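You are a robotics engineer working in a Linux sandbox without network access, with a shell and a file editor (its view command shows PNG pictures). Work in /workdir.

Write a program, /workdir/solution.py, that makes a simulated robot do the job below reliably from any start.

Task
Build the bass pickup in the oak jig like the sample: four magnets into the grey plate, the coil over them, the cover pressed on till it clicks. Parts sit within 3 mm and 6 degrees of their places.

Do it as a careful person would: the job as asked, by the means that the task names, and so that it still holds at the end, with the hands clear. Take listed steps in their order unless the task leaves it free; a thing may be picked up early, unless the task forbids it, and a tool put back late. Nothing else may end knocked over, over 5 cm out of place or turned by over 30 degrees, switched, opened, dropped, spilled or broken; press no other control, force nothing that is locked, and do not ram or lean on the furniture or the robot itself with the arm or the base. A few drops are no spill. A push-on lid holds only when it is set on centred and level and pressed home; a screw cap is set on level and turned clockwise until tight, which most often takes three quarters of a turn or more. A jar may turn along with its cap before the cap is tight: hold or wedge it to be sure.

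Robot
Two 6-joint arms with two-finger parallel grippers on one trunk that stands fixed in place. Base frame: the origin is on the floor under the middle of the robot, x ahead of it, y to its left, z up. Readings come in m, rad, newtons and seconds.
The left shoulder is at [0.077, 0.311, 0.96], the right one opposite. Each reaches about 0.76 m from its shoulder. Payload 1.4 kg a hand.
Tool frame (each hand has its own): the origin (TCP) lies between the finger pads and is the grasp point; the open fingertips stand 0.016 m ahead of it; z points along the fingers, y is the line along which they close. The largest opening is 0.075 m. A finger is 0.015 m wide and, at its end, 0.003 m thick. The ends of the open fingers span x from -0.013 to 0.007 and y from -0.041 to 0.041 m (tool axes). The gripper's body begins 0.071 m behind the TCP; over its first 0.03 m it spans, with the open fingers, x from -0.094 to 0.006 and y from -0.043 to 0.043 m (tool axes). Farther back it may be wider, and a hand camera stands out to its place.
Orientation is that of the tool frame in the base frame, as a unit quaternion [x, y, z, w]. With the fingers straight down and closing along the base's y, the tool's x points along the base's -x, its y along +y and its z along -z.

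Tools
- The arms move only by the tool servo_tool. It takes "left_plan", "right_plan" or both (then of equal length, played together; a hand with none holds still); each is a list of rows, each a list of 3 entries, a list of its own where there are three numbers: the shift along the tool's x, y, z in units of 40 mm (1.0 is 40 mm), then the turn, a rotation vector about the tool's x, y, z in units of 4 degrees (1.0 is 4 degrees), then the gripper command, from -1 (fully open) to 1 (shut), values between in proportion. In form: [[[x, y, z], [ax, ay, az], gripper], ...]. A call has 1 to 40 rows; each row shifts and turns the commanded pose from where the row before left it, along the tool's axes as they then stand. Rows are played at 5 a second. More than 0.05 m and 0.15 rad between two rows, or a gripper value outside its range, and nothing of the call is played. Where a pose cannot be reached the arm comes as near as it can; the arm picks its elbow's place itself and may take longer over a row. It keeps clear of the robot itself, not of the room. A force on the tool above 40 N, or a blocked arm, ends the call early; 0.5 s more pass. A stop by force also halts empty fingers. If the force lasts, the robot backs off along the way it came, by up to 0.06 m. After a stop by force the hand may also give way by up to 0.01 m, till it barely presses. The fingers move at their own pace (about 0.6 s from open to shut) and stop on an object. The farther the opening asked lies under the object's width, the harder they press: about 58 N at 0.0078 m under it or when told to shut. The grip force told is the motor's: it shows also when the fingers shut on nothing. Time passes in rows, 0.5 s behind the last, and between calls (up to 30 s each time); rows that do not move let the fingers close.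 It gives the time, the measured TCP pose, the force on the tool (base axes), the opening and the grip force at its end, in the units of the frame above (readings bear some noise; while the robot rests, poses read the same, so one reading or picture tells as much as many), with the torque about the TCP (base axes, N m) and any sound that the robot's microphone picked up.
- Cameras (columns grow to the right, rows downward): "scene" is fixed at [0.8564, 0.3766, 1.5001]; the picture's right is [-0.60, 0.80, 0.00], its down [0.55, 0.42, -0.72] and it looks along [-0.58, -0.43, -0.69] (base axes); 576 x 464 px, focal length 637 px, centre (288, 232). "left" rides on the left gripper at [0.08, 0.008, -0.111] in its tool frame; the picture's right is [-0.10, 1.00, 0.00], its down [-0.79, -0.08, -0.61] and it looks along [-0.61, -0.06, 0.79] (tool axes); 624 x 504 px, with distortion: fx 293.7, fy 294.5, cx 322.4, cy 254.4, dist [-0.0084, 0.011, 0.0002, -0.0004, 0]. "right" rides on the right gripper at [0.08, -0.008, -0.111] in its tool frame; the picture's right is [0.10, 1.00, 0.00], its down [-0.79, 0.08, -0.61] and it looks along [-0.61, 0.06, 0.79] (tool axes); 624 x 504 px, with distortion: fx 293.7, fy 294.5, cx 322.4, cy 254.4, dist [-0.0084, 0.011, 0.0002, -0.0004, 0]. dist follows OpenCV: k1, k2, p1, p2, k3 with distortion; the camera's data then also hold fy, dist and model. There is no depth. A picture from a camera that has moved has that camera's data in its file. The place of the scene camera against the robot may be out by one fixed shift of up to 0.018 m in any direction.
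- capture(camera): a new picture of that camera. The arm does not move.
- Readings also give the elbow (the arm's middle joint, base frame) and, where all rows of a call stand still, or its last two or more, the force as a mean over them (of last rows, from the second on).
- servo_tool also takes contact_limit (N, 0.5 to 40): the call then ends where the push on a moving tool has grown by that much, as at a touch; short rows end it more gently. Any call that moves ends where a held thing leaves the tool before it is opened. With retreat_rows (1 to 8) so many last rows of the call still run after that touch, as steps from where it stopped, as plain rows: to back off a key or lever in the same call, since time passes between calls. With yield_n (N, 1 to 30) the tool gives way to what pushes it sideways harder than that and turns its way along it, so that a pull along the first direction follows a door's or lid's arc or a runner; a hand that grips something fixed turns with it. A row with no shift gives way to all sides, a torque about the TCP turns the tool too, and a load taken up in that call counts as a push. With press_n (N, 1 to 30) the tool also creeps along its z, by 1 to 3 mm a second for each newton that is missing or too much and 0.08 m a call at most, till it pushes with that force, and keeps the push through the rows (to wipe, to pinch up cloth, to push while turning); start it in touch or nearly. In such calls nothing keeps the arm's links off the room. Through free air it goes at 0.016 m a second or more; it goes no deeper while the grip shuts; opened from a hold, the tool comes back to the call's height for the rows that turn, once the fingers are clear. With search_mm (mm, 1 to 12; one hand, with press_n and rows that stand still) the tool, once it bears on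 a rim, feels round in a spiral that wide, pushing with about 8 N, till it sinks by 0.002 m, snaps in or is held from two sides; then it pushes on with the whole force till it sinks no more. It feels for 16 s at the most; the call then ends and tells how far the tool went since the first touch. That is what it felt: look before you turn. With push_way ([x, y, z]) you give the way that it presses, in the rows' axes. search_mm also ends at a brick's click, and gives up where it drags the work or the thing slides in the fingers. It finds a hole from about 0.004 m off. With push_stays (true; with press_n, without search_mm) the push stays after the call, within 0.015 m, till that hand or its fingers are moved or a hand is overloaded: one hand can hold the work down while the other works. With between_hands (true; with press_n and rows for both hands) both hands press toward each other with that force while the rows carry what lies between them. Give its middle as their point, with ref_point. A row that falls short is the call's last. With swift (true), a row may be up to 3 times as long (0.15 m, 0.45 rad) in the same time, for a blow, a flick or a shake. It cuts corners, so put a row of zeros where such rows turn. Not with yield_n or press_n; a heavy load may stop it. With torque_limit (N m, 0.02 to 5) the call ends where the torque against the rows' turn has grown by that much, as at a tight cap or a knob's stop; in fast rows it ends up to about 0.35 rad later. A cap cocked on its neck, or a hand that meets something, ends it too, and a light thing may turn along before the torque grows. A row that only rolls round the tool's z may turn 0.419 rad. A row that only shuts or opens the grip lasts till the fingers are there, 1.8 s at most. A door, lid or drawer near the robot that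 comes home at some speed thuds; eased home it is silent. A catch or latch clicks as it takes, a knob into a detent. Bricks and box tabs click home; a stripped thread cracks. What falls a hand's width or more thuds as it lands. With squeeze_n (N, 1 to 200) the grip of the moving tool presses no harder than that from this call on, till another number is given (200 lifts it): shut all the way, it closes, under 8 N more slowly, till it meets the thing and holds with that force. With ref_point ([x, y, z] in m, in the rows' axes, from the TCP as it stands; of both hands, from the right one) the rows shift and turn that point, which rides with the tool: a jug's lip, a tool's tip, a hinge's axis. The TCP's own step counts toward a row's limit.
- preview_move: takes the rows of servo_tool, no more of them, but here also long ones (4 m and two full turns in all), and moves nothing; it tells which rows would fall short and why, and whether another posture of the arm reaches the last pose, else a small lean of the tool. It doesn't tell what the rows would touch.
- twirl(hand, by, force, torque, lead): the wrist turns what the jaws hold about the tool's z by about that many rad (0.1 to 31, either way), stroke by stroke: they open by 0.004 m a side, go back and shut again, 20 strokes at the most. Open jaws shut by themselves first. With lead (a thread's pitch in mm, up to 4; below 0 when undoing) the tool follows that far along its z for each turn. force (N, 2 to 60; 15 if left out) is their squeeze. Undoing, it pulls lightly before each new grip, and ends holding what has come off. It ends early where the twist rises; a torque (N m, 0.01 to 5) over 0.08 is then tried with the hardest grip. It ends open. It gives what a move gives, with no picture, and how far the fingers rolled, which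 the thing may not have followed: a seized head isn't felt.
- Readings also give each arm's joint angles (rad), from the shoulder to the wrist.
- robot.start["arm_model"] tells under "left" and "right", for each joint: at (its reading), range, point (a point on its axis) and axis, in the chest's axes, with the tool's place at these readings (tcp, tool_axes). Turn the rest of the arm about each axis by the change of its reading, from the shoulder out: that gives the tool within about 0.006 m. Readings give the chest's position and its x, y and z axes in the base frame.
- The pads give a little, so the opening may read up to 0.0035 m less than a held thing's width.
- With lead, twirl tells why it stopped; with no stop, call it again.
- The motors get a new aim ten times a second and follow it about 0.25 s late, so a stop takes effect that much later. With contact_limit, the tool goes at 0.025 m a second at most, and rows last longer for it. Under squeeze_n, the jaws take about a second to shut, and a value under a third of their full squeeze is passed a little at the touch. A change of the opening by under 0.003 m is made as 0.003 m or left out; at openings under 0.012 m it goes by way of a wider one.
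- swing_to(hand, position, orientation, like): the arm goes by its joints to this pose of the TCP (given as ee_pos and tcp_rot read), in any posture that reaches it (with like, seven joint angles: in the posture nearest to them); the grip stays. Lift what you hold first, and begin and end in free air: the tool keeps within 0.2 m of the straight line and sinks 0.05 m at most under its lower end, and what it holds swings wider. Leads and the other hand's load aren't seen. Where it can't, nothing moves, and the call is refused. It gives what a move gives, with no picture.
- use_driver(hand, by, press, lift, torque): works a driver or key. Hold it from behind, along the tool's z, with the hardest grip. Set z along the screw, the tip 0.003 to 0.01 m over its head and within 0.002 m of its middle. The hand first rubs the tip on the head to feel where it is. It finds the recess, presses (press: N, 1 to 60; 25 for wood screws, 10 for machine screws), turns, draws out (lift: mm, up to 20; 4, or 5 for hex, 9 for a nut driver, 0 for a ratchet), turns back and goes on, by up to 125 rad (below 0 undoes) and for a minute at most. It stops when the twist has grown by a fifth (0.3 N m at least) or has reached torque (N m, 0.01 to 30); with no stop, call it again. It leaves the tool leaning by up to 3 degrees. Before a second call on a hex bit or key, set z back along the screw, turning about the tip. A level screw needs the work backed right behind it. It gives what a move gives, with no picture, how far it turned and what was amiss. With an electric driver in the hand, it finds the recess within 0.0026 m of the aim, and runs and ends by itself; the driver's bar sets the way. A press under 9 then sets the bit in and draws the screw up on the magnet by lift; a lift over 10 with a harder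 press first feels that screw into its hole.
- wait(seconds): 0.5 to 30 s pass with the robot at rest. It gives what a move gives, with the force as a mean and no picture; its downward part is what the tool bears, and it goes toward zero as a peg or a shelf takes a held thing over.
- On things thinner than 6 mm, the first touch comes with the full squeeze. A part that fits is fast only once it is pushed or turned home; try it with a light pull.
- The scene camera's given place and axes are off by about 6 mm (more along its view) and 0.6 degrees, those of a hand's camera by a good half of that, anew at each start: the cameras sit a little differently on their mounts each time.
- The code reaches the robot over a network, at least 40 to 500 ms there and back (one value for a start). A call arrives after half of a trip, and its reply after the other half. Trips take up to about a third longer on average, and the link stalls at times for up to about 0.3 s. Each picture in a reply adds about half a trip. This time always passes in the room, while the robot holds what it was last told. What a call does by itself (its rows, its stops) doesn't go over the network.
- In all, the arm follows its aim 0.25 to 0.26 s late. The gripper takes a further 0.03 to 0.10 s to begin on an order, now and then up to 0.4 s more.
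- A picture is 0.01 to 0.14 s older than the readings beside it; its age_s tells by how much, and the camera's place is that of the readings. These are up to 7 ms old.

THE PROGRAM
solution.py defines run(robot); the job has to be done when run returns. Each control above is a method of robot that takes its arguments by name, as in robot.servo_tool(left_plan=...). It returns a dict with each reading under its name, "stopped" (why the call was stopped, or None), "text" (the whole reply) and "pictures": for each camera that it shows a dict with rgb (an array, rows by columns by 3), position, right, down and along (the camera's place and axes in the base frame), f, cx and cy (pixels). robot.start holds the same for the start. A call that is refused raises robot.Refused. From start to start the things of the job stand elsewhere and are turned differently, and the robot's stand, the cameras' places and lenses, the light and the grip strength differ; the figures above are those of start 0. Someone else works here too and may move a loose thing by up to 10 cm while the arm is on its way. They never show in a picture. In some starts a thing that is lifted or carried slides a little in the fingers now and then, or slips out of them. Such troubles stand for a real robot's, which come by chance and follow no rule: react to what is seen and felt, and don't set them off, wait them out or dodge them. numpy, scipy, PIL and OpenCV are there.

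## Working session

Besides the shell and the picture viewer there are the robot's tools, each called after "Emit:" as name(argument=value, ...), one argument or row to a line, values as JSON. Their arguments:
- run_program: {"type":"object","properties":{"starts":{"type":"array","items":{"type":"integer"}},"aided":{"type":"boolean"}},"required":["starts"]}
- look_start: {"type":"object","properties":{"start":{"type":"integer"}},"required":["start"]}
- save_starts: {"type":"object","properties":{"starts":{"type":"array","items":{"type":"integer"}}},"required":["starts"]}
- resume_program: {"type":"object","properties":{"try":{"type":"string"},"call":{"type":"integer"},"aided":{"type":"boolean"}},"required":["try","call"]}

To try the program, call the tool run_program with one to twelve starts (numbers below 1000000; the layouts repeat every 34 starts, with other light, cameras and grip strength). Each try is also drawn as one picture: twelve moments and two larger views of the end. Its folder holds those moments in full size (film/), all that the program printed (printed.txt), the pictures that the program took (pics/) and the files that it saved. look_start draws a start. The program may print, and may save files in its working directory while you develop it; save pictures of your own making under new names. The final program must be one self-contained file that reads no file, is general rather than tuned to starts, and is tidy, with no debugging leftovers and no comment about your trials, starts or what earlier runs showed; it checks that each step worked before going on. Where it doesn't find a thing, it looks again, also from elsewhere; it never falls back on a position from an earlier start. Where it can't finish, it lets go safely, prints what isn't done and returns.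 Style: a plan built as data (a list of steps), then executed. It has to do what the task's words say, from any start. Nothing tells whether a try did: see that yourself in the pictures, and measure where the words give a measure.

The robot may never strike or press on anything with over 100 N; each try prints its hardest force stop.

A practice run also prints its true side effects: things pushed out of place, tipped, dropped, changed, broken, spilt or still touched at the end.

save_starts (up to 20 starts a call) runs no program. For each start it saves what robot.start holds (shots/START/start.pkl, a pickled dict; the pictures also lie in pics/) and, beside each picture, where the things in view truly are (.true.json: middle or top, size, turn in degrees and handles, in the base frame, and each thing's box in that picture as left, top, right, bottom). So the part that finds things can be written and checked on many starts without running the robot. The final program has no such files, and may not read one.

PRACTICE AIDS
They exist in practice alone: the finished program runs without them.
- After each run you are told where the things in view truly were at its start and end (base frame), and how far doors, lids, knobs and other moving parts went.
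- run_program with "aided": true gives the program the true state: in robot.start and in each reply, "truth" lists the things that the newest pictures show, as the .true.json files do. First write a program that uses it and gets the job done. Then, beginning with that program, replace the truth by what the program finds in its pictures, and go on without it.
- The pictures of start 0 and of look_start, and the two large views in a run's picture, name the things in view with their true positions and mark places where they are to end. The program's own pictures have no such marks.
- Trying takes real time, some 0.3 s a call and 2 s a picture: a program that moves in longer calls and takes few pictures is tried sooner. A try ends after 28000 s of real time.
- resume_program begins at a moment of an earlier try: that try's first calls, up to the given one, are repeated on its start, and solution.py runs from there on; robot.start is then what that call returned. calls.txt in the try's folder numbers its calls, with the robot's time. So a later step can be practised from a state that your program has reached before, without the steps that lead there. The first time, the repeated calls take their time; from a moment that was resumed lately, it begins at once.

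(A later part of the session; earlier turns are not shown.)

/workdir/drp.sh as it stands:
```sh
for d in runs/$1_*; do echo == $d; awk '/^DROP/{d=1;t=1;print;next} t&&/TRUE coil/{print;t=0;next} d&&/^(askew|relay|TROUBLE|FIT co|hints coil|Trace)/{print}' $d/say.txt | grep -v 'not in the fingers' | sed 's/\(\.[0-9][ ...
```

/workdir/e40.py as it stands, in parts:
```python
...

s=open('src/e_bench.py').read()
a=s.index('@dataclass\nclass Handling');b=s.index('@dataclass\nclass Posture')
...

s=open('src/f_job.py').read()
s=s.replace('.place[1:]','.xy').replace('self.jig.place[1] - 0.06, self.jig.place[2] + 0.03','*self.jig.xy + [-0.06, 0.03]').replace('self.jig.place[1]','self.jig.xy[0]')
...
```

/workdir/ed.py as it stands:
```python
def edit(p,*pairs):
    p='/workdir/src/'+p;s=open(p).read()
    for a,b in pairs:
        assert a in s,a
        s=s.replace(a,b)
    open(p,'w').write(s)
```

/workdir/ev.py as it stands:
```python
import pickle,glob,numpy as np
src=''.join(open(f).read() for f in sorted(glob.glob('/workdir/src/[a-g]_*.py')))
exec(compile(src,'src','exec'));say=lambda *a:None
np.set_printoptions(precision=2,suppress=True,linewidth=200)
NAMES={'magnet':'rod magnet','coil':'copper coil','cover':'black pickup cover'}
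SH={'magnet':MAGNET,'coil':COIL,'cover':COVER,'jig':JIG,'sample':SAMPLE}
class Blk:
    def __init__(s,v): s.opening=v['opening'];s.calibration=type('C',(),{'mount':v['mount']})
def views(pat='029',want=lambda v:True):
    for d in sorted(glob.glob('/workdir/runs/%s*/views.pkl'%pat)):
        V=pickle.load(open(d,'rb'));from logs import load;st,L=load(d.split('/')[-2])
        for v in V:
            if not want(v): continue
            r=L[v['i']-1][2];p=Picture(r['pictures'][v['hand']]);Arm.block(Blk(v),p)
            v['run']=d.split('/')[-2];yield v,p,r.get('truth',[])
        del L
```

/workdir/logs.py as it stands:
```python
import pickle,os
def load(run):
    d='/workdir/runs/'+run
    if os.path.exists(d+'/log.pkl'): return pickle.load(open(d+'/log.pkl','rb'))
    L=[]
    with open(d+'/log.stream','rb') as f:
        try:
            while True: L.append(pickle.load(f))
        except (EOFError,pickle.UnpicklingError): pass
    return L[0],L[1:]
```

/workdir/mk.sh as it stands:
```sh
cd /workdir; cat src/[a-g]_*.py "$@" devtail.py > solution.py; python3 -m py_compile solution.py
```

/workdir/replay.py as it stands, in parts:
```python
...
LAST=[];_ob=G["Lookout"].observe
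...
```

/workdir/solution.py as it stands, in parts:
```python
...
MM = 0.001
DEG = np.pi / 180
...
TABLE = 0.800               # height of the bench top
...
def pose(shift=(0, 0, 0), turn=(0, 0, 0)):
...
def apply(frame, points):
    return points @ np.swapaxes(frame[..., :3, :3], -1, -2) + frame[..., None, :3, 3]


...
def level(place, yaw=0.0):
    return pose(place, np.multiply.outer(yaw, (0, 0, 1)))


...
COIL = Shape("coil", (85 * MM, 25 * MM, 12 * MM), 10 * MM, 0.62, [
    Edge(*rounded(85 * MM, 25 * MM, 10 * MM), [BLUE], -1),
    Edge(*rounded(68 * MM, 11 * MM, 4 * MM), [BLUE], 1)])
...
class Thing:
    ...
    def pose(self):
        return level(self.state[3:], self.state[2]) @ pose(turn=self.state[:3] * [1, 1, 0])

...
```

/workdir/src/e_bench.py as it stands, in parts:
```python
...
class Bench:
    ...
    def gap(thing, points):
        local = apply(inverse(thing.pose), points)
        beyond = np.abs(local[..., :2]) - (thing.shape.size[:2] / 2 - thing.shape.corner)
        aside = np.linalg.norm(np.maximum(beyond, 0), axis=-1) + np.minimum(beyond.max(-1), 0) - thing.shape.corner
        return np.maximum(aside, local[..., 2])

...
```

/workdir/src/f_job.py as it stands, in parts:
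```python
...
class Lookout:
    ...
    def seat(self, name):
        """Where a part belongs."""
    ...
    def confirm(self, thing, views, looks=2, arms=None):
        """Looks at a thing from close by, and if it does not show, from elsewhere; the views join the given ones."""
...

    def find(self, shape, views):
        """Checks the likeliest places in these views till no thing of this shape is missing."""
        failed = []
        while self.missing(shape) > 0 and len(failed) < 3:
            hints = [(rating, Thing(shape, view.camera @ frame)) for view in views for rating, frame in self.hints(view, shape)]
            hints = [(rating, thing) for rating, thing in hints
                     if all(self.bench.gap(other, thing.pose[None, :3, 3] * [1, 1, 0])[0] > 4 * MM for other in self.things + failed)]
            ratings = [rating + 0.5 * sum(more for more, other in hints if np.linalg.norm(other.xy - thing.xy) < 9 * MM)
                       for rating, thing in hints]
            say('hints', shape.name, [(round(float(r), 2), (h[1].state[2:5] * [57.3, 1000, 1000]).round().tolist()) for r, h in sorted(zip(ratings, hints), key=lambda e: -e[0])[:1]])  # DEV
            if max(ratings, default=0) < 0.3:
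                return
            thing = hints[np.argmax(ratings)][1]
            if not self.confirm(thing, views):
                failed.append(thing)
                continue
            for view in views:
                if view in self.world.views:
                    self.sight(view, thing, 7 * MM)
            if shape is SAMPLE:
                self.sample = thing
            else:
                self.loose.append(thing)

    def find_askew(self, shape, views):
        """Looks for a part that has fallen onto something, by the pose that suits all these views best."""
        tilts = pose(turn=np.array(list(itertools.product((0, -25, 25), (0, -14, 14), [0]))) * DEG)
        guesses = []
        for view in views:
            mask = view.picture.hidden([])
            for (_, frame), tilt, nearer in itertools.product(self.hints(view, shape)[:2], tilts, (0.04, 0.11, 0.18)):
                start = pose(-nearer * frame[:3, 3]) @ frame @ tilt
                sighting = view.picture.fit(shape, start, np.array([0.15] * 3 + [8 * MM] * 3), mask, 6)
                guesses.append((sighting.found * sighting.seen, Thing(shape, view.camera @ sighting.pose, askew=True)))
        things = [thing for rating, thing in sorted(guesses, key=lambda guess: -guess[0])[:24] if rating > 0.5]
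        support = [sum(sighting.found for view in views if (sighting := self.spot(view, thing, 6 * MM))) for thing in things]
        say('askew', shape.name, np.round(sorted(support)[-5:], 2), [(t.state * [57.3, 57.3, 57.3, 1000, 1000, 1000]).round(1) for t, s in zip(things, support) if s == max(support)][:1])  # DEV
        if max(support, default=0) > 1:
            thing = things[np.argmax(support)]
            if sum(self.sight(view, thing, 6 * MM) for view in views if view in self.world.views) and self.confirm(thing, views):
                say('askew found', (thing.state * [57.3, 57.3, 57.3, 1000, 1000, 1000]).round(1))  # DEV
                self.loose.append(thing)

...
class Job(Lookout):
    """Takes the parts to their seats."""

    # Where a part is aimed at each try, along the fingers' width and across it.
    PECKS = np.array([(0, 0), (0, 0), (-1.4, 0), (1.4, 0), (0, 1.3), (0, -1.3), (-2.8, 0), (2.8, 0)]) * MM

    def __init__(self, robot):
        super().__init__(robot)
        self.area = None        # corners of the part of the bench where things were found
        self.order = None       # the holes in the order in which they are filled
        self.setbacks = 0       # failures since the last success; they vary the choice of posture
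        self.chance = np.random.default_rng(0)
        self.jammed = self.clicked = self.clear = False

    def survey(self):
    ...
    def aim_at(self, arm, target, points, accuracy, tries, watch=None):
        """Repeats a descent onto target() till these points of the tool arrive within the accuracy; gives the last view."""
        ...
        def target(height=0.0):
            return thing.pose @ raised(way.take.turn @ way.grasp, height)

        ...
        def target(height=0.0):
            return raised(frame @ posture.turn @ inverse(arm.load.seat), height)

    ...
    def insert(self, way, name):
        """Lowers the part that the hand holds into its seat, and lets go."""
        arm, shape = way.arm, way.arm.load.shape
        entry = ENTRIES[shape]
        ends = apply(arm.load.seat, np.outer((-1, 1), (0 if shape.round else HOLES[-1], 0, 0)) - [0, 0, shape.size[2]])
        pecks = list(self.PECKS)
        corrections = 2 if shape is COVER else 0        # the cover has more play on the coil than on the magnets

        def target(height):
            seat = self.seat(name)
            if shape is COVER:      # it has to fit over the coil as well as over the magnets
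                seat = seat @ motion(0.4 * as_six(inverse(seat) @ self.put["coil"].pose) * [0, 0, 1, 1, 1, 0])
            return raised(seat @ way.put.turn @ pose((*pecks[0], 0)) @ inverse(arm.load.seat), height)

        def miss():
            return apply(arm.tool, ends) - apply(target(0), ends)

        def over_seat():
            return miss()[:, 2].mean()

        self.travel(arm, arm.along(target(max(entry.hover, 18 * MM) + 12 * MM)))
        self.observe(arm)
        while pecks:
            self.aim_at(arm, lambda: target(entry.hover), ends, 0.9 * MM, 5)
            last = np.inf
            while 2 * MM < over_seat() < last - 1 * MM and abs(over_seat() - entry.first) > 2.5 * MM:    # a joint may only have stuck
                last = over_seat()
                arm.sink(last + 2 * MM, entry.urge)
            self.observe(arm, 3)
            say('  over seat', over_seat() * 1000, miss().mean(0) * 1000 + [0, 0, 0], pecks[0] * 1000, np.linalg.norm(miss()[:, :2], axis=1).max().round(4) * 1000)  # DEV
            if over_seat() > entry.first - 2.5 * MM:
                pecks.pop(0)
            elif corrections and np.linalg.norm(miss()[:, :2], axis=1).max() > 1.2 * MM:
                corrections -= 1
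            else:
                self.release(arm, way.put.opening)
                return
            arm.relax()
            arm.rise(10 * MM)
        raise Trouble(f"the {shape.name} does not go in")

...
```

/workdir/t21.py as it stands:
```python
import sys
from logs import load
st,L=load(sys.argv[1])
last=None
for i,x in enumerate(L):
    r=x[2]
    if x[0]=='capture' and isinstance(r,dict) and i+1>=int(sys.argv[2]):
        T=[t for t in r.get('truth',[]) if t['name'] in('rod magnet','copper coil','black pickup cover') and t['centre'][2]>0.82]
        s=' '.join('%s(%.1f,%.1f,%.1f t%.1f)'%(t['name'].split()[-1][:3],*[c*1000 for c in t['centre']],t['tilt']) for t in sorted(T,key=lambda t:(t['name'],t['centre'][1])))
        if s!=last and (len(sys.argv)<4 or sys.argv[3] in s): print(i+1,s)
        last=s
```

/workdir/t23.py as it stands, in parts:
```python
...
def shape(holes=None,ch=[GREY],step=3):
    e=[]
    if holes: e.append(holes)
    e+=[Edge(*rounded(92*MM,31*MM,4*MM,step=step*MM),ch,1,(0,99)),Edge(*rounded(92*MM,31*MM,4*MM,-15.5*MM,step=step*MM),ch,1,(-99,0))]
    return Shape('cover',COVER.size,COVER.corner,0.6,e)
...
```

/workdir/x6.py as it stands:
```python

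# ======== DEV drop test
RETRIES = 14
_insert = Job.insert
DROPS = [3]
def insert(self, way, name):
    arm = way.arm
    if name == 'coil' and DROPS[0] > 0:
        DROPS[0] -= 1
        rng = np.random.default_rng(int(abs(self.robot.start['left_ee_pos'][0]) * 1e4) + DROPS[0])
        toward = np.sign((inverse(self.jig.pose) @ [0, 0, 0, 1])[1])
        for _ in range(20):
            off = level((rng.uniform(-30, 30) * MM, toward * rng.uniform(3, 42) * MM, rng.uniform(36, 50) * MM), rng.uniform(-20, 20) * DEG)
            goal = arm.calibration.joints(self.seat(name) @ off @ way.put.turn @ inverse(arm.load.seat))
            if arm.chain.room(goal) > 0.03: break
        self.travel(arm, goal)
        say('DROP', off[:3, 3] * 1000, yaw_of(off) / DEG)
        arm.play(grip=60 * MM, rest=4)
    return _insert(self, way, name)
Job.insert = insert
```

```bash
cd /workdir; awk '/^FIT magnet 0/{c++} c==1' runs/038_start304/say.txt | grep -E 'TRUE|over seat|  seat|magnet seen|aim|TROUBLE' | cut -c1-110 | head -48
```

```text
       magnet seen 1.00 found 1.00 ok dc 3.7 [ 0.   0.  -0.  -0.2  0.2  0.5] [ -0.  523.8 -64.2]
       magnet seen 1.00 found 0.92 ok dc 9.5 [ 0.  -0.  -0.  -0.4 -0.1  0.7] [  87.5  481.6 -137. ]
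       magnet seen 1.00 found 1.00 ok dc 1.3 [ 0.1  0.   0.   0.4 -0.1 -0.3] [ -0.  523.8 -64.2]
       magnet seen 1.00 found 1.00 ok dc 2.2 [-0.1 -0.   0.  -0.2 -0.3 -0.5] [ -0.  523.9 -64.1]
       magnet seen 1.00 found 0.96 ok dc -6.6 [-0.1  0.  -0.  -0.4 -1.1 -0.5] [ -0.  524.  -64.1]
  aim [-0.84 -1.5  -0.12] 1.5 [  5.66  13.32   6.22 -10.62   9.43   7.07]
       magnet seen 1.00 found 0.88 ok dc -3.0 [ 0.   0.   0.  -0.2 -0.1 -0.7] [ -0.  524.1 -64.1]
  aim [ 0.77 -0.11  2.13] 0.7699999999999999 [ 6.23 15.98  1.12 -8.05  9.18  6.44]
       magnet seen 1.00 found 0.83 ok dc -6.8 [ 0.1 -0.   0.  -0.1 -0.9 -0.2] [ -0.  524.1 -64.1]
  aim [ 0.75 -0.77  0.89] 0.7699999999999999 [ 6.76 17.4   3.32 -9.61  9.35  8.18]
  seat [-0.68  0.24  4.49 -1.49 -1.13 -0.06]
     TRUE magnet [485, -180, 848] y-1 t1
       magnet seen 1.00 found 0.92 ok dc 6.5 [-0.  -0.  -0.   0.3  0.2  1.1] [  87.5  480.2 -174. ]
       magnet seen 1.00 found 0.92 ok dc 5.5 [-0.  -0.  -0.   0.   0.1  1.2] [  87.5  480.3 -155.3]
       magnet seen 1.00 found 0.83 ok dc 10.2 [-0.  -0.  -0.  -0.3  0.2  1.8] [  87.5  481.9 -137. ]
     TRUE magnet [487, -179, 837] y-1 t0
       magnet seen 1.00 found 0.67 ok dc 4.2 [ 0.  -0.  -0.   0.  -0.   0.8] [  87.5  480.3 -173.8]
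       magnet seen 1.00 found 0.67 ok dc 6.8 [-0.  -0.  -0.  -0.1  0.1  1. ] [  87.5  480.4 -155.2]
       magnet seen 1.00 found 0.88 ok dc 11.8 [-0.  -0.  -0.  -0.2  0.3  2.3] [  87.5  482.  -136.8]
  aim [ 1.41 -0.02  0.49] 1.41 [ -6.39  17.26   4.62 -10.69   9.46  -6.95]
     TRUE magnet [485, -179, 837] y-1 t1
       magnet seen 1.00 found 0.67 ok dc 4.3 [ 0.  -0.  -0.   0.   0.   0.9] [  87.5  480.1 -174. ]
       magnet seen 1.00 found 0.67 ok dc 6.6 [-0.  -0.  -0.  -0.1  0.1  1.1] [  87.5  480.3 -155.3]
       magnet seen 1.00 found 0.83 ok dc 12.9 [-0.  -0.  -0.  -0.2  0.4  2.5] [  87.5  481.8 -137. ]
  aim [-0.69 -0.56 -0.36] 0.69 [ -6.5   18.08   4.74  -8.43   8.74 -10.1 ]
     TRUE magnet [484, -180, 831] y-1 t0
       magnet seen 1.00 found 0.67 ok dc 5.8 [ 0.  -0.  -0.   0.1  0.1  0.9] [  87.5  480.1 -174.1]
       magnet seen 1.00 found 0.75 ok dc 5.7 [-0.  -0.  -0.   0.1  0.1  1.1] [  87.5  480.3 -155.4]
       magnet seen 1.00 found 0.83 ok dc 11.3 [-0.  -0.  -0.  -0.2  0.4  2.5] [  87.5  481.9 -137.1]
  over seat 4.441317261084432 [-1.25 -0.69  4.44] [0. 0.] 1.4
     TRUE magnet [485, -180, 836] y-3 t1
       magnet seen 1.00 found 0.83 ok dc 8.6 [-0.  -0.  -0.   0.4  0.4  1.4] [  87.5  480.2 -174.1]
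       magnet seen 1.00 found 0.92 ok dc 8.1 [-0.   0.  -0.   0.2  0.2  1.9] [  87.5  480.3 -155.4]
       magnet seen 1.00 found 0.92 ok dc 12.9 [-0.  -0.  -0.  -0.4  0.3  2.4] [  87.5  481.9 -137. ]
  aim [-0.5  -1.09 -0.95] 1.09 [ -6.23  16.4    7.18 -11.51   8.54  -9.06]
     TRUE magnet [484, -179, 837] y-3 t1
       magnet seen 1.00 found 0.67 ok dc 5.6 [ 0.  -0.  -0.  -0.   0.   0.7] [  87.5  480.3 -174. ]
       magnet seen 1.00 found 0.88 ok dc 7.4 [-0.1 -0.  -0.   0.2  0.2  1.5] [  87.5  480.4 -155.4]
       magnet seen 1.00 found 0.92 ok dc 10.7 [-0.  -0.  -0.  -0.2  0.3  2.3] [  87.5  482.  -137. ]
  aim [-1.09  0.48  0.3 ] 1.09 [-4.36 17.04  3.4  -8.29  9.48 -5.72]
     TRUE magnet [486, -180, 837] y-3 t0
       magnet seen 1.00 found 0.67 ok dc 6.1 [ 0.  -0.  -0.   0.   0.1  1. ] [  87.5  480.3 -174. ]
       magnet seen 1.00 found 0.83 ok dc 9.4 [-0.1  0.  -0.   0.2  0.3  2. ] [  87.5  480.5 -155.4]
       magnet seen 1.00 found 0.92 ok dc 14.0 [-0.  -0.  -0.  -0.2  0.4  2.7] [  87.5  482.  -137. ]
  aim [ 0.45 -0.68 -0.25] 0.68 [ -4.75  16.34   4.93 -11.53   9.98  -4.88]
     TRUE magnet [486, -180, 831] y-3 t0
       magnet seen 1.00 found 0.58 ok dc 4.8 [ 0.  -0.  -0.   0.1 -0.   0.7] [  87.5  480.3 -174. ]
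       magnet seen 1.00 found 0.62 ok dc 6.9 [-0.  -0.  -0.  -0.   0.1  1.2] [  87.5  480.4 -155.4]
```

```bash
cd /workdir; awk '/^FIT magnet 0/{c++} c==1' runs/038_start304/say.txt | grep -E 'TRUE|over seat' | grep -B1 'over seat' | grep -v '^--' | paste - - | sed 's/\(\.[0-9][0-9]\)[0-9]*/\1/g' | cut -c1-130; grep -E 'fitted|FIT' runs/038_start304/say.txt | head -16 | cut -c1-100;  python3 t21.py 038_start304 1 | sed -n '8,16p' | cut -c1-150
```

```text
     TRUE magnet [484, -180, 831] y-1 t0	  over seat 4.44 [-1.25 -0.69  4.44] [0. 0.] 1.4
     TRUE magnet [486, -180, 831] y-3 t0	  over seat 4.51 [ 0.93 -0.77  4.52] [0. 0.] 1.2
     TRUE magnet [484, -178, 831] y-3 t1	  over seat 4.55 [-1.27  0.04  4.56] [-1.4  0. ] 1.3
     TRUE magnet [486, -180, 831] y-3 t0	  over seat 4.52 [ 0.36 -0.08  4.52] [1.4 0. ] 0.4
     TRUE magnet [486, -122, 826] y146 t0 magnet [487, -179, 831] y-4 t1	  over seat 4.27 [ 0.55 -0.01  4.28] [0.  1.3] 0.5
     TRUE magnet [485, -180, 831] y-4 t0	  over seat 4.45 [ 0.52 -1.07  4.45] [ 0.  -1.3] 1.2
     TRUE magnet [486, -121, 826] y145 t0 magnet [486, -178, 831] y-4 t0	  over seat 3.74 [ 0.71 -1.51  3.75] [-2.8  0. ] 1.7
     TRUE magnet [487, -181, 831] y-4 t1	  over seat 4.48 [0.89 0.33 4.49] [2.8 0. ] 1.0
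FIT magnet 3 right cost -0.18 -0.12 -0.10 lean 10 yaws 120 -83 tilt 0 0 0.0235 0.0235
  fitted 3 True [28.02 -0.17 16.  ] -0.0
FIT magnet 2 right cost -0.19 -0.12 -0.10 lean 10 yaws -60 -83 tilt 0 0 0.0235 0.0235
  fitted 2 True [ 9.69  0.49 16.  ] 0.0
  fitted 3 True [27.88 -0.23 16.  ] 0.0
FIT magnet 1 right cost -0.19 -0.12 -0.10 lean 10 yaws 60 -83 tilt 0 0 0.0235 0.0235
  fitted 1 True [-8.9 -0.1 16. ] -0.0
  fitted 2 True [ 9.7   0.59 16.  ] 0.0
  fitted 3 True [28.04 -0.19 16.  ] 0.0
FIT magnet 0 right cost 0.01 0.15 -0.10 lean 10 yaws -90 -83 tilt 0 0 0.0235 0.0235
FIT magnet 0 right cost -0.03 -0.12 -0.10 lean 5 yaws -50 -82 tilt 0 0 0.0235 0.0235
  fitted 0 True [-27.94   0.37  16.  ] -0.0
  fitted 1 True [-8.87 -0.14 16.  ] -0.2
  fitted 2 True [ 9.82  0.55 16.  ] -0.2
  fitted 3 True [28.37 -0.17 16.  ] -0.2
FIT coil coil right cost -0.12 -0.07 -0.07 lean 10 yaws 47 -93 tilt 0 0 0.039 0.039
111 mag(485.0,-140.0,837.0 t0.0) mag(485.0,-123.0,826.0 t0.0)
118 mag(484.0,-140.0,826.0 t0.0) mag(485.0,-122.0,826.0 t0.0)
140 mag(485.0,-158.0,858.0 t0.0) mag(484.0,-140.0,826.0 t0.0) mag(485.0,-122.0,826.0 t0.0)
143 mag(485.0,-158.0,838.0 t0.0) mag(484.0,-140.0,826.0 t0.0) mag(485.0,-122.0,826.0 t0.0)
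150 mag(485.0,-159.0,826.0 t0.0) mag(485.0,-140.0,826.0 t0.0) mag(485.0,-121.0,826.0 t0.0)
175 mag(485.0,-180.0,848.0 t1.0) mag(485.0,-159.0,826.0 t0.0) mag(485.0,-140.0,826.0 t0.0) mag(485.0,-121.0,826.0 t0.0)
178 mag(487.0,-179.0,837.0 t0.0) mag(485.0,-159.0,826.0 t0.0) mag(485.0,-140.0,826.0 t0.0) mag(485.0,-121.0,826.0 t0.0)
181 mag(485.0,-179.0,837.0 t1.0) mag(485.0,-159.0,826.0 t0.0) mag(485.0,-140.0,826.0 t0.0) mag(485.0,-121.0,826.0 t0.0)
186 mag(484.0,-180.0,831.0 t0.0) mag(485.0,-159.0,826.0 t0.0) mag(485.0,-140.0,826.0 t0.0) mag(485.0,-121.0,826.0 t0.0)
```

```bash
cd /workdir; cat > e41.py <<'E'
from ed import edit
edit('f_job.py',
('''            if not self.confirm(thing, views):
                failed.append(thing)
''','''            if not self.confirm(thing, views) or self.may_lean(thing):
                failed.append(thing)
'''),
('''    def find(self, shape, views):''','''    def may_lean(self, thing):
        """Whether a part that was lost on the way seems to touch another thing, so that it need not lie level."""
        foot = apply(thing.pose, thing.shape.shell) * [1, 1, 0]
        return self.put and not thing.shape.round and min(self.bench.gap(other, foot).min() for other in self.things) < 3 * MM

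    def find(self, shape, views):'''),
('''    # Where a part is aimed at each try, along the fingers' width and across it.
    PECKS = np.array([(0, 0), (0, 0), (-1.4, 0), (1.4, 0), (0, 1.3), (0, -1.3), (-2.8, 0), (2.8, 0)]) * MM

''',''),
('''        pecks = list(self.PECKS)
''','''        hunt = Hunt()
'''),
('pose((*pecks[0], 0))','pose((*hunt.offset, 0))'),
('''        while pecks:
            self.aim_at(arm, lambda: target(entry.hover), ends, 0.9 * MM, 5)
            last = np.inf
''','''        for _ in range(10):
            self.aim_at(arm, lambda: target(entry.hover), ends, 0.9 * MM, 5)
            aimed, last = miss(), np.inf
'''),
('pecks[0] * 1000','hunt.offset * 1000'),
('''                pecks.pop(0)
''','''                hunt.rule_out(np.mean([aimed, miss()], 1) @ (self.seat(name) @ way.put.turn)[:3, :2])
'''))
s=open('src/e_bench.py').read()
s+='''

class Hunt:
    """Tells where to try a part next that has not gone in, along the fingers' width and across it."""

    OFFSETS = np.array(list(itertools.product(range(-20, 21), range(-12, 13)))) * 0.2 * MM

    def __init__(self):
        self.odds = 1 / (1 + np.sum((self.OFFSETS / [1.8 * MM, 1.1 * MM]) ** 2, 1)) ** 1.5
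        self.offset = np.zeros(2)

    def rule_out(self, misses):
        """The seat is unlikely to be where the part has been: this far from the offset that was tried."""
        for miss in misses:
            self.odds *= 1 - 0.6 * np.exp(-np.sum((self.OFFSETS - self.offset - miss) ** 2, 1) / (1.1 * MM) ** 2)
        self.offset = self.OFFSETS[self.odds.argmax()]
'''
open('src/e_bench.py','w').write(s)
E
python3 e41.py; sh mk.sh x6.py; cat > t39.py <<'E'
import time
t=time.time()
job.fitted=dict(job.put);V=[v for v in LAST[-3:]]
job.confirm=lambda *a,**k:True
job.loose=[t for t in job.loose if t.shape is not COIL]
job.find_askew(COIL,V);print('t',time.time()-t)
print(job.jig.state*[57.3,57.3,57.3,1000,1000,1000])
E
cp solution.py /tmp/new.py; python3 - <<'E'
from ev import *
h=Hunt()
for k in range(10): print((h.offset*1000).round(1),end=' ');h.rule_out(np.zeros((2,2)))
E
git --version >/dev/null 2>&1; (RP=A python3 replay.py 037_start304 216 t39.py; tail -8 rpA/say.txt | cut -c1-150) > a.txt 2>&1 & (RP=B python3 replay.py 038_start306 259 t39.py; tail -8 rpB/say.txt | cut -c1-150) > b.txt 2>&1; wait; cat a.txt b.txt
```

```text
[0. 0.] [-1.2  0. ] [1.2 0. ] [ 0.  -1.2] [0.  1.2] [-2.6  0. ] [2.6 0. ] [-1.6 -1.4] [1.6 1.4] [-1.6  1.4] the coil is not in the fingers
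log ends
cpu 53.8
t 3.3504762649536133
[   0.      0.     87.66  480.96 -163.89  821.  ]
       magnet seen 1.00 found 1.00 ok dc 8.5 [ 0.   0.1 -0.  -0.6  0.2  0.3] [  87.6  480.7 -173. ]
       magnet seen 1.00 found 1.00 ok dc 6.3 [ 0.1  0.  -0.  -0.6  0.2  0.2] [  87.6  481.3 -153.7]
       magnet seen 1.00 found 1.00 ok dc 4.3 [ 0.   0.1 -0.  -0.4 -0.   0.2] [  87.6  481.9 -135.5]
askew coil [2.99 2.99 2.99 2.99 2.99] [array([   1.3,   -1.6,   81.4,  434.9, -160.7,  813.3])]
       coil seen 0.98 found 1.00 ok dc -0.0 [-1.2 -8.6 -1.8 -0.1 -0.   0. ] [   1.6   -0.8   81.6  434.9 -160.6  813.3]
       coil seen 0.98 found 0.98 ok dc 0.9 [ 9.6 -7.9 -1.6 -0.7  0.1 -0.6] [   0.9    0.1   81.7  434.9 -160.4  812.9]
       coil seen 0.86 found 1.00 ok dc 3.1 [0.7 1.3 0.5 0.6 0.4 0.3] [   0.4   -0.    81.7  434.8 -160.5  812.4]
askew found [   0.4   -0.    81.7  434.8 -160.5  812.4]
diverged at 186: servo_tool vs capture
cpu 48.3
t 3.2084245681762695
[  0.     0.    88.19 540.34 -12.78 821.  ]
  aim [ 0.59  1.4  -0.43] 1.4 [  3.53  16.08   7.02 -10.22   4.52   1.9 ]
   #184 t=343.2 servo r 3  [0.5366, -0.0053, 0.8555] F [0.2, -0.9, 1.9] op 0.008 57.9 
   #185 t=344.2 servo r 7  [0.5357, -0.0057, 0.8515] F [-1.1, -0.8, 1.5] op 0.008 58.1 
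askew coil [3. 3. 3. 3. 3.] [array([ -0.8,  -1. ,  57.1, 446.7, -55.9, 814.6])]
       coil seen 0.67 found 1.00 ok dc -0.0 [  1.4  -8.4 -11.5  -0.2   0.   -0. ] [ -0.8  -0.8  57.4 446.8 -55.9 814.6]
       coil seen 0.66 found 1.00 ok dc 0.9 [  3.7 -12.  -16.7  -0.7  -0.    0.1] [ -0.9  -0.5  57.7 446.9 -55.6 814.6]
       coil seen 0.67 found 1.00 ok dc 0.2 [-0.3 -6.1 -8.8 -0.5 -0.3  0.4] [ -0.8  -0.5  57.7 446.9 -55.4 814.4]
askew found [ -0.8  -0.5  57.7 446.9 -55.4 814.4]
```

```bash
cd /workdir; sed -i 's/rng.uniform(3, 42) \* MM, rng.uniform(36, 50)/rng.uniform(0, 30) * MM, rng.uniform(19, 40)/; s/1e4) + DROPS\[0\])/1e4) * 7 + DROPS[0])/' x6.py; sh mk.sh x6.py; cp solution.py old/sol_039.py
```

```text
(no output)
```

Emit:
run_program(
  starts=[300,301,302,306],
  aided=true,
)

```text
start 300: the program ran to its end; ended at 4448 s after 1762 calls; force stops 0; side effects: none; picture: runs/039_start300/film.png
truly, at the start (base frame, m): copper coil middle [0.363, 0.079, 0.806], turned -125.0 degrees; rod magnet middle [0.273, -0.105, 0.81], turned 175.0 degrees; rod magnet middle [0.439, -0.002, 0.81], turned 138.0 degrees; rod magnet middle [0.395, 0.207, 0.81], turned 26.0 degrees; rod magnet middle [0.407, 0.009, 0.81], turned -166.0 degrees; black pickup cover middle [0.296, -0.196, 0.808], turned -93.0 degrees; grey bobbin plate middle [0.435, -0.1, 0.817], turned -90.0 degrees; mounted sample pickup middle [0.43, -0.25, 0.814], turned -90.0 degrees; ink pad lid middle [0.535, -0.165, 0.814], turned to -0.0 degrees (shut 0.0, open 115.0); rubber stamp middle [0.55, -0.06, 0.839], turned -90.0 degrees; black ink pad middle [0.537, -0.165, 0.806], turned -90.0 degrees; maple finish sample middle [0.62, 0.12, 0.806], turned -86.0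 degrees; white index card middle [0.58, 0.26, 0.8], turned -90.0 degrees
truly, at the end (base frame, m): copper coil middle [0.379, -0.114, 0.806], turned 112.0 degrees; rod magnet middle [0.435, -0.091, 0.826], turned 89.0 degrees; rod magnet middle [0.435, -0.129, 0.826], turned -71.0 degrees; rod magnet middle [0.435, -0.072, 0.826], turned 146.0 degrees; rod magnet middle [0.438, -0.111, 0.827], turned -29.0 degrees; black pickup cover middle [0.296, -0.196, 0.808], turned -93.0 degrees; mounted sample pickup middle [0.43, -0.25, 0.814], turned -90.0 degrees
truly, parts that move: ink pad lid turns from 0 (shut) to 115 (open) degrees: -0 at the start, -0 to -0 on the way, -0 at the end; control plate volume knob turns from 0 (shut) to 300 (open) degrees: 0 at the start, 0 to 0 on the way, 0 at the end; control plate tone knob turns from 0 (shut) to 300 (open) degrees: 0 at the start, 0 to 0 on the way, 0 at the end
the coil is not in the fingers
the coil is not in the fingers
the coil is not in the fingers
not to be seen: magnet
no magnet is at hand
not to be seen: magnet
no magnet is at hand
not to be seen: magnet
no magnet is at hand
not to be seen: magnet
no magnet is at hand
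not to be seen: magnet
no magnet is at hand
not to be seen: magnet
no magnet is at hand
not to be seen: magnet
no magnet is at hand
not to be seen: magnet
no magnet is at hand
not to be seen: magnet
no magnet is at hand
not to be seen: magnet
no magnet is at hand
not to be seen: magnet
no magnet is at hand
not to be seen: magnet
no magnet is at hand
not to be seen: magnet
no magnet is at hand
not to be seen: magnet
no magnet is at hand
not to be seen: magnet
no magnet is at hand
Not done: set magnet 3 into the plate; lay the coil over the magnets; set the cover on; centre the cover; press the cover till it clicks

start 301: the program ran to its end; ended at 3979 s after 1229 calls; force stops 0; side effects: none; picture: runs/039_start301/film.png
truly, at the start (base frame, m): copper coil middle [0.425, 0.198, 0.806], turned 144.0 degrees; rod magnet middle [0.428, 0.134, 0.81], turned -70.0 degrees; rod magnet middle [0.31, -0.085, 0.81], turned 15.0 degrees; rod magnet middle [0.427, 0.277, 0.81], turned 38.0 degrees; rod magnet middle [0.425, -0.029, 0.81], turned 20.0 degrees; black pickup cover middle [0.363, -0.04, 0.808], turned 101.0 degrees; mounted sample pickup middle [0.48, -0.1, 0.814], turned -90.0 degrees; grey bobbin plate middle [0.485, 0.05, 0.817], turned -90.0 degrees; ink pad lid middle [0.585, -0.015, 0.814], turned to -0.0 degrees (shut 0.0, open 115.0); black ink pad middle [0.587, -0.015, 0.806], turned -90.0 degrees; rubber stamp middle [0.6, 0.09, 0.839], turned -90.0 degrees
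truly, at the end (base frame, m): copper coil middle [0.404, 0.036, 0.812], turned 119.0 degrees; rod magnet middle [0.485, 0.078, 0.826], turned -59.0 degrees; rod magnet middle [0.485, 0.022, 0.826], turned -76.0 degrees; rod magnet middle [0.485, 0.041, 0.826], turned -52.0 degrees; rod magnet middle [0.485, 0.06, 0.826], turned -18.0 degrees; black pickup cover middle [0.363, -0.04, 0.808], turned 101.0 degrees
truly, parts that move: ink pad lid turns from 0 (shut) to 115 (open) degrees: -0 at the start, -0 to -0 on the way, -0 at the end; control plate volume knob turns from 0 (shut) to 300 (open) degrees: 0 at the start, 0 to 0 on the way, 0 at the end
a coil is no longer where it was
the coil is not in the fingers
not to be seen: coil
no coil is at hand
not to be seen: coil
no coil is at hand
a coil is no longer where it was
a coil is no longer where it was
neither arm can take hold of the coil where it has fallen
neither arm can take hold of the coil where it has fallen
not to be seen: coil
no coil is at hand
not to be seen: coil
no coil is at hand
not to be seen: coil
no coil is at hand
not to be seen: coil
no coil is at hand
a coil is no longer where it was
the coil is no longer where it was
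a coil is no longer where it was
not to be seen: coil
no coil is at hand
a coil is no longer where it was
a coil is no longer where it was
a coil is no longer where it was
the coil is no longer where it was
a coil is no longer where it was
a coil is no longer where it was
a coil is no longer where it was
not to be seen: coil
no coil is at hand
a coil is no longer where it was
Not done: lay a fallen part flat; lay the coil over the magnets; set the cover on; centre the cover; press the cover till it clicks

start 302: the program ran to its end; ended at 5224 s after 1742 calls; force stops 0; side effects: none; picture: runs/039_start302/film.png
truly, at the start (base frame, m): copper coil middle [0.445, 0.044, 0.806], turned -94.0 degrees; rod magnet middle [0.631, 0.124, 0.81], turned -1.0 degrees; rod magnet middle [0.426, -0.031, 0.81], turned -107.0 degrees; rod magnet middle [0.523, 0.008, 0.81], turned 58.0 degrees; rod magnet middle [0.514, -0.139, 0.81], turned -37.0 degrees; black pickup cover middle [0.425, -0.12, 0.808], turned -76.0 degrees; mounted sample pickup middle [0.58, -0.2, 0.814], turned -90.0 degrees; grey bobbin plate middle [0.585, -0.05, 0.817], turned -90.0 degrees
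truly, at the end (base frame, m): copper coil middle [0.532, -0.022, 0.812], turned -90.0 degrees; rod magnet middle [0.586, -0.078, 0.826], turned 87.0 degrees; rod magnet middle [0.586, -0.059, 0.826], turned -37.0 degrees; rod magnet middle [0.585, -0.021, 0.826], turned 29.0 degrees; rod magnet middle [0.586, -0.04, 0.826], turned 31.0 degrees; black pickup cover middle [0.425, -0.12, 0.808], turned -76.0 degrees
truly, parts that move: ink pad lid turns from 0 (shut) to 115 (open) degrees: -0 at the start, -0 to -0 on the way, -0 at the end; control plate volume knob turns from 0 (shut) to 300 (open) degrees: 0 at the start, 0 to 0 on the way, 0 at the end; control plate tone knob turns from 0 (shut) to 300 (open) degrees: 0 at the start, 0 to 0 on the way, 0 at the end
the coil is not in the fingers
neither arm can take hold of the coil where it has fallen
not to be seen: coil
no coil is at hand
not to be seen: coil
no coil is at hand
not to be seen: coil
no coil is at hand
not to be seen: coil
no coil is at hand
not to be seen: coil
no coil is at hand
not to be seen: coil
no coil is at hand
neither arm can take hold of the coil where it has fallen
not to be seen: coil
no coil is at hand
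not to be seen: coil
no coil is at hand
not to be seen: coil
no coil is at hand
not to be seen: coil
no coil is at hand
not to be seen: coil
no coil is at hand
not to be seen: coil
no coil is at hand
not to be seen: coil
no coil is at hand
not to be seen: coil
no coil is at hand
Not done: lay the coil over the magnets; set the cover on; centre the cover; press the cover till it clicks

start 306: the program ran to its end; ended at 956 s after 561 calls; force stops 0; side effects: none; picture: runs/039_start306/film.png
truly, at the start (base frame, m): copper coil middle [0.442, -0.042, 0.806], turned 60.0 degrees; rod magnet middle [0.544, 0.148, 0.81], turned -148.0 degrees; rod magnet middle [0.378, -0.026, 0.81], turned 38.0 degrees; rod magnet middle [0.403, 0.044, 0.81], turned -91.0 degrees; rod magnet middle [0.557, 0.098, 0.81], turned -76.0 degrees; black pickup cover middle [0.447, 0.182, 0.808], turned -73.0 degrees; mounted sample pickup middle [0.53, -0.15, 0.814], turned -90.0 degrees; grey bobbin plate middle [0.535, 0.0, 0.817], turned -90.0 degrees; ink pad lid middle [0.635, -0.065, 0.814], turned to -0.0 degrees (shut 0.0, open 115.0); black ink pad middle [0.637, -0.065, 0.806], turned -90.0 degrees
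truly, at the end (base frame, m): copper coil middle [0.535, 0.0, 0.827], turned 89.0 degrees; rod magnet middle [0.535, -0.029, 0.826], turned 134.0 degrees; rod magnet middle [0.535, 0.01, 0.826], turned 122.0 degrees; rod magnet middle [0.535, -0.009, 0.826], turned -22.0 degrees; rod magnet middle [0.535, 0.029, 0.826], turned -77.0 degrees; black pickup cover middle [0.535, 0.0, 0.829], turned -91.0 degrees
truly, parts that move: ink pad lid turns from 0 (shut) to 115 (open) degrees: -0 at the start, -0 to -0 on the way, -0 at the end
the coil is not in the fingers
the coil is not in the fingers
the coil is not in the fingers
the coil is not in the fingers
```

```bash
cd /workdir; for s in 300 301 302 306; do awk '/^DROP/{d=1;t=1;print;next} t&&/TRUE coil/{print;t=0;next} d&&/^(askew found|relay|TROUBLE|FIT co|Trace)/{print}' runs/039_start$s/say.txt | grep -v 'not in the fingers' | sed 's/\(\.[0-9][0-9]\)[0-9]*/\1/g' | cut -c1-130 | awk '/TROUBLE/{n++} n<3'; echo; done; for s in 300 301 302; do grep -n -A14 '^DROP' runs/039_start$s/say.txt | grep capture | tail -1; done
```

```text
DROP [ 7.04  8.8  19.3 ] 8.02
     TRUE coil [364, -117, 806] y-80 t180 magnet [435, -129, 826] y-71 t0
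FIT coil coil right cost -0.08 -0.08 -0.08 lean 5 yaws 98 88 tilt 0 0 0.03 0.03
DROP [ 7.83 27.94 38.36] -7.20
     TRUE coil [342, -86, 806] y-84 t0
FIT coil coil right cost 0.07 -0.05 0.06 lean 20 yaws 94 -92 tilt 0 0 0.03 0.03
DROP [-27.5   17.06  30.32] -9.68
     TRUE coil [379, -114, 806] y112 t0 magnet [435, -91, 826] y89 t0 magnet [438, -111, 827] y-29 t18
TROUBLE not to be seen: magnet
TROUBLE no magnet is at hand

DROP [16.66  8.17 37.75] 11.98
     TRUE coil [404, 36, 812] y119 t90 magnet [485, 41, 826] y-52 t0 magnet [485, 60, 826] y-18 t0
TROUBLE not to be seen: coil
TROUBLE no coil is at hand

DROP [22.66  7.49 23.84] -7.27
     TRUE coil [532, -22, 812] y-90 t90
askew found [ 33.3  -3.2  94.  530.4 -69.  854.3]
TROUBLE neither arm can take hold of the coil where it has fallen
TROUBLE not to be seen: coil

DROP [-6.33 29.97 35.54] -0.31
     TRUE coil [426, -5, 806] y81 t0
FIT coil coil right cost 1.24 -0.06 0.28 lean -35 yaws 79 88 tilt 0 -4 0.03 0.03
DROP [14.47 29.25 24.88] -8.59
     TRUE coil [461, 26, 806] y82 t180
FIT coil coil right cost 1.01 -0.06 0.28 lean -35 yaws 81 88 tilt 0 -4 0.03 0.03
DROP [-13.21  11.39  19.6 ] -19.07
     TRUE coil [457, -4, 806] y74 t0
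FIT coil coil right cost 0.93 -0.06 0.28 lean -35 yaws 73 88 tilt 0 -4 0.03 0.03
FIT coil coil right cost 1.04 0.03 0.12 lean -40 yaws 100 88 tilt 0 0 0.03 0.03
FIT cover cover left cost 1.41 -0.08 0.44 lean -40 yaws -75 -92 tilt 0 4 0.04 0.04

768-   #297 capture right
578-   #225 capture left
748-   #307 capture right
```

```bash
cd /workdir; cat > e42.py <<'E'
from ed import edit
edit('f_job.py',
('''        tilts = pose(turn=np.array(list(itertools.product((0, -25, 25), (0, -14, 14), [0]))) * DEG)
''','''        def rests(thing):
            shell = apply(thing.pose, shape.shell)
            return abs(min(shell[:, 2].min() - TABLE, *(self.bench.gap(other, shell).min() for other in self.things))) < 8 * MM

        tilts = pose(turn=np.array(list(itertools.product((0, -25, 25), (0, -14, 14), [0]))) * DEG)
'''),
('''        things = [thing for rating, thing in sorted(guesses, key=lambda guess: -guess[0])[:24] if rating > 0.5]
''','''        things = [thing for rating, thing in sorted(guesses, key=lambda guess: -guess[0]) if rating > 0.5 and rests(thing)][:24]
'''))
E
python3 e42.py; sh mk.sh; cp solution.py old/sol_040.py
```

```text
(no output)
```

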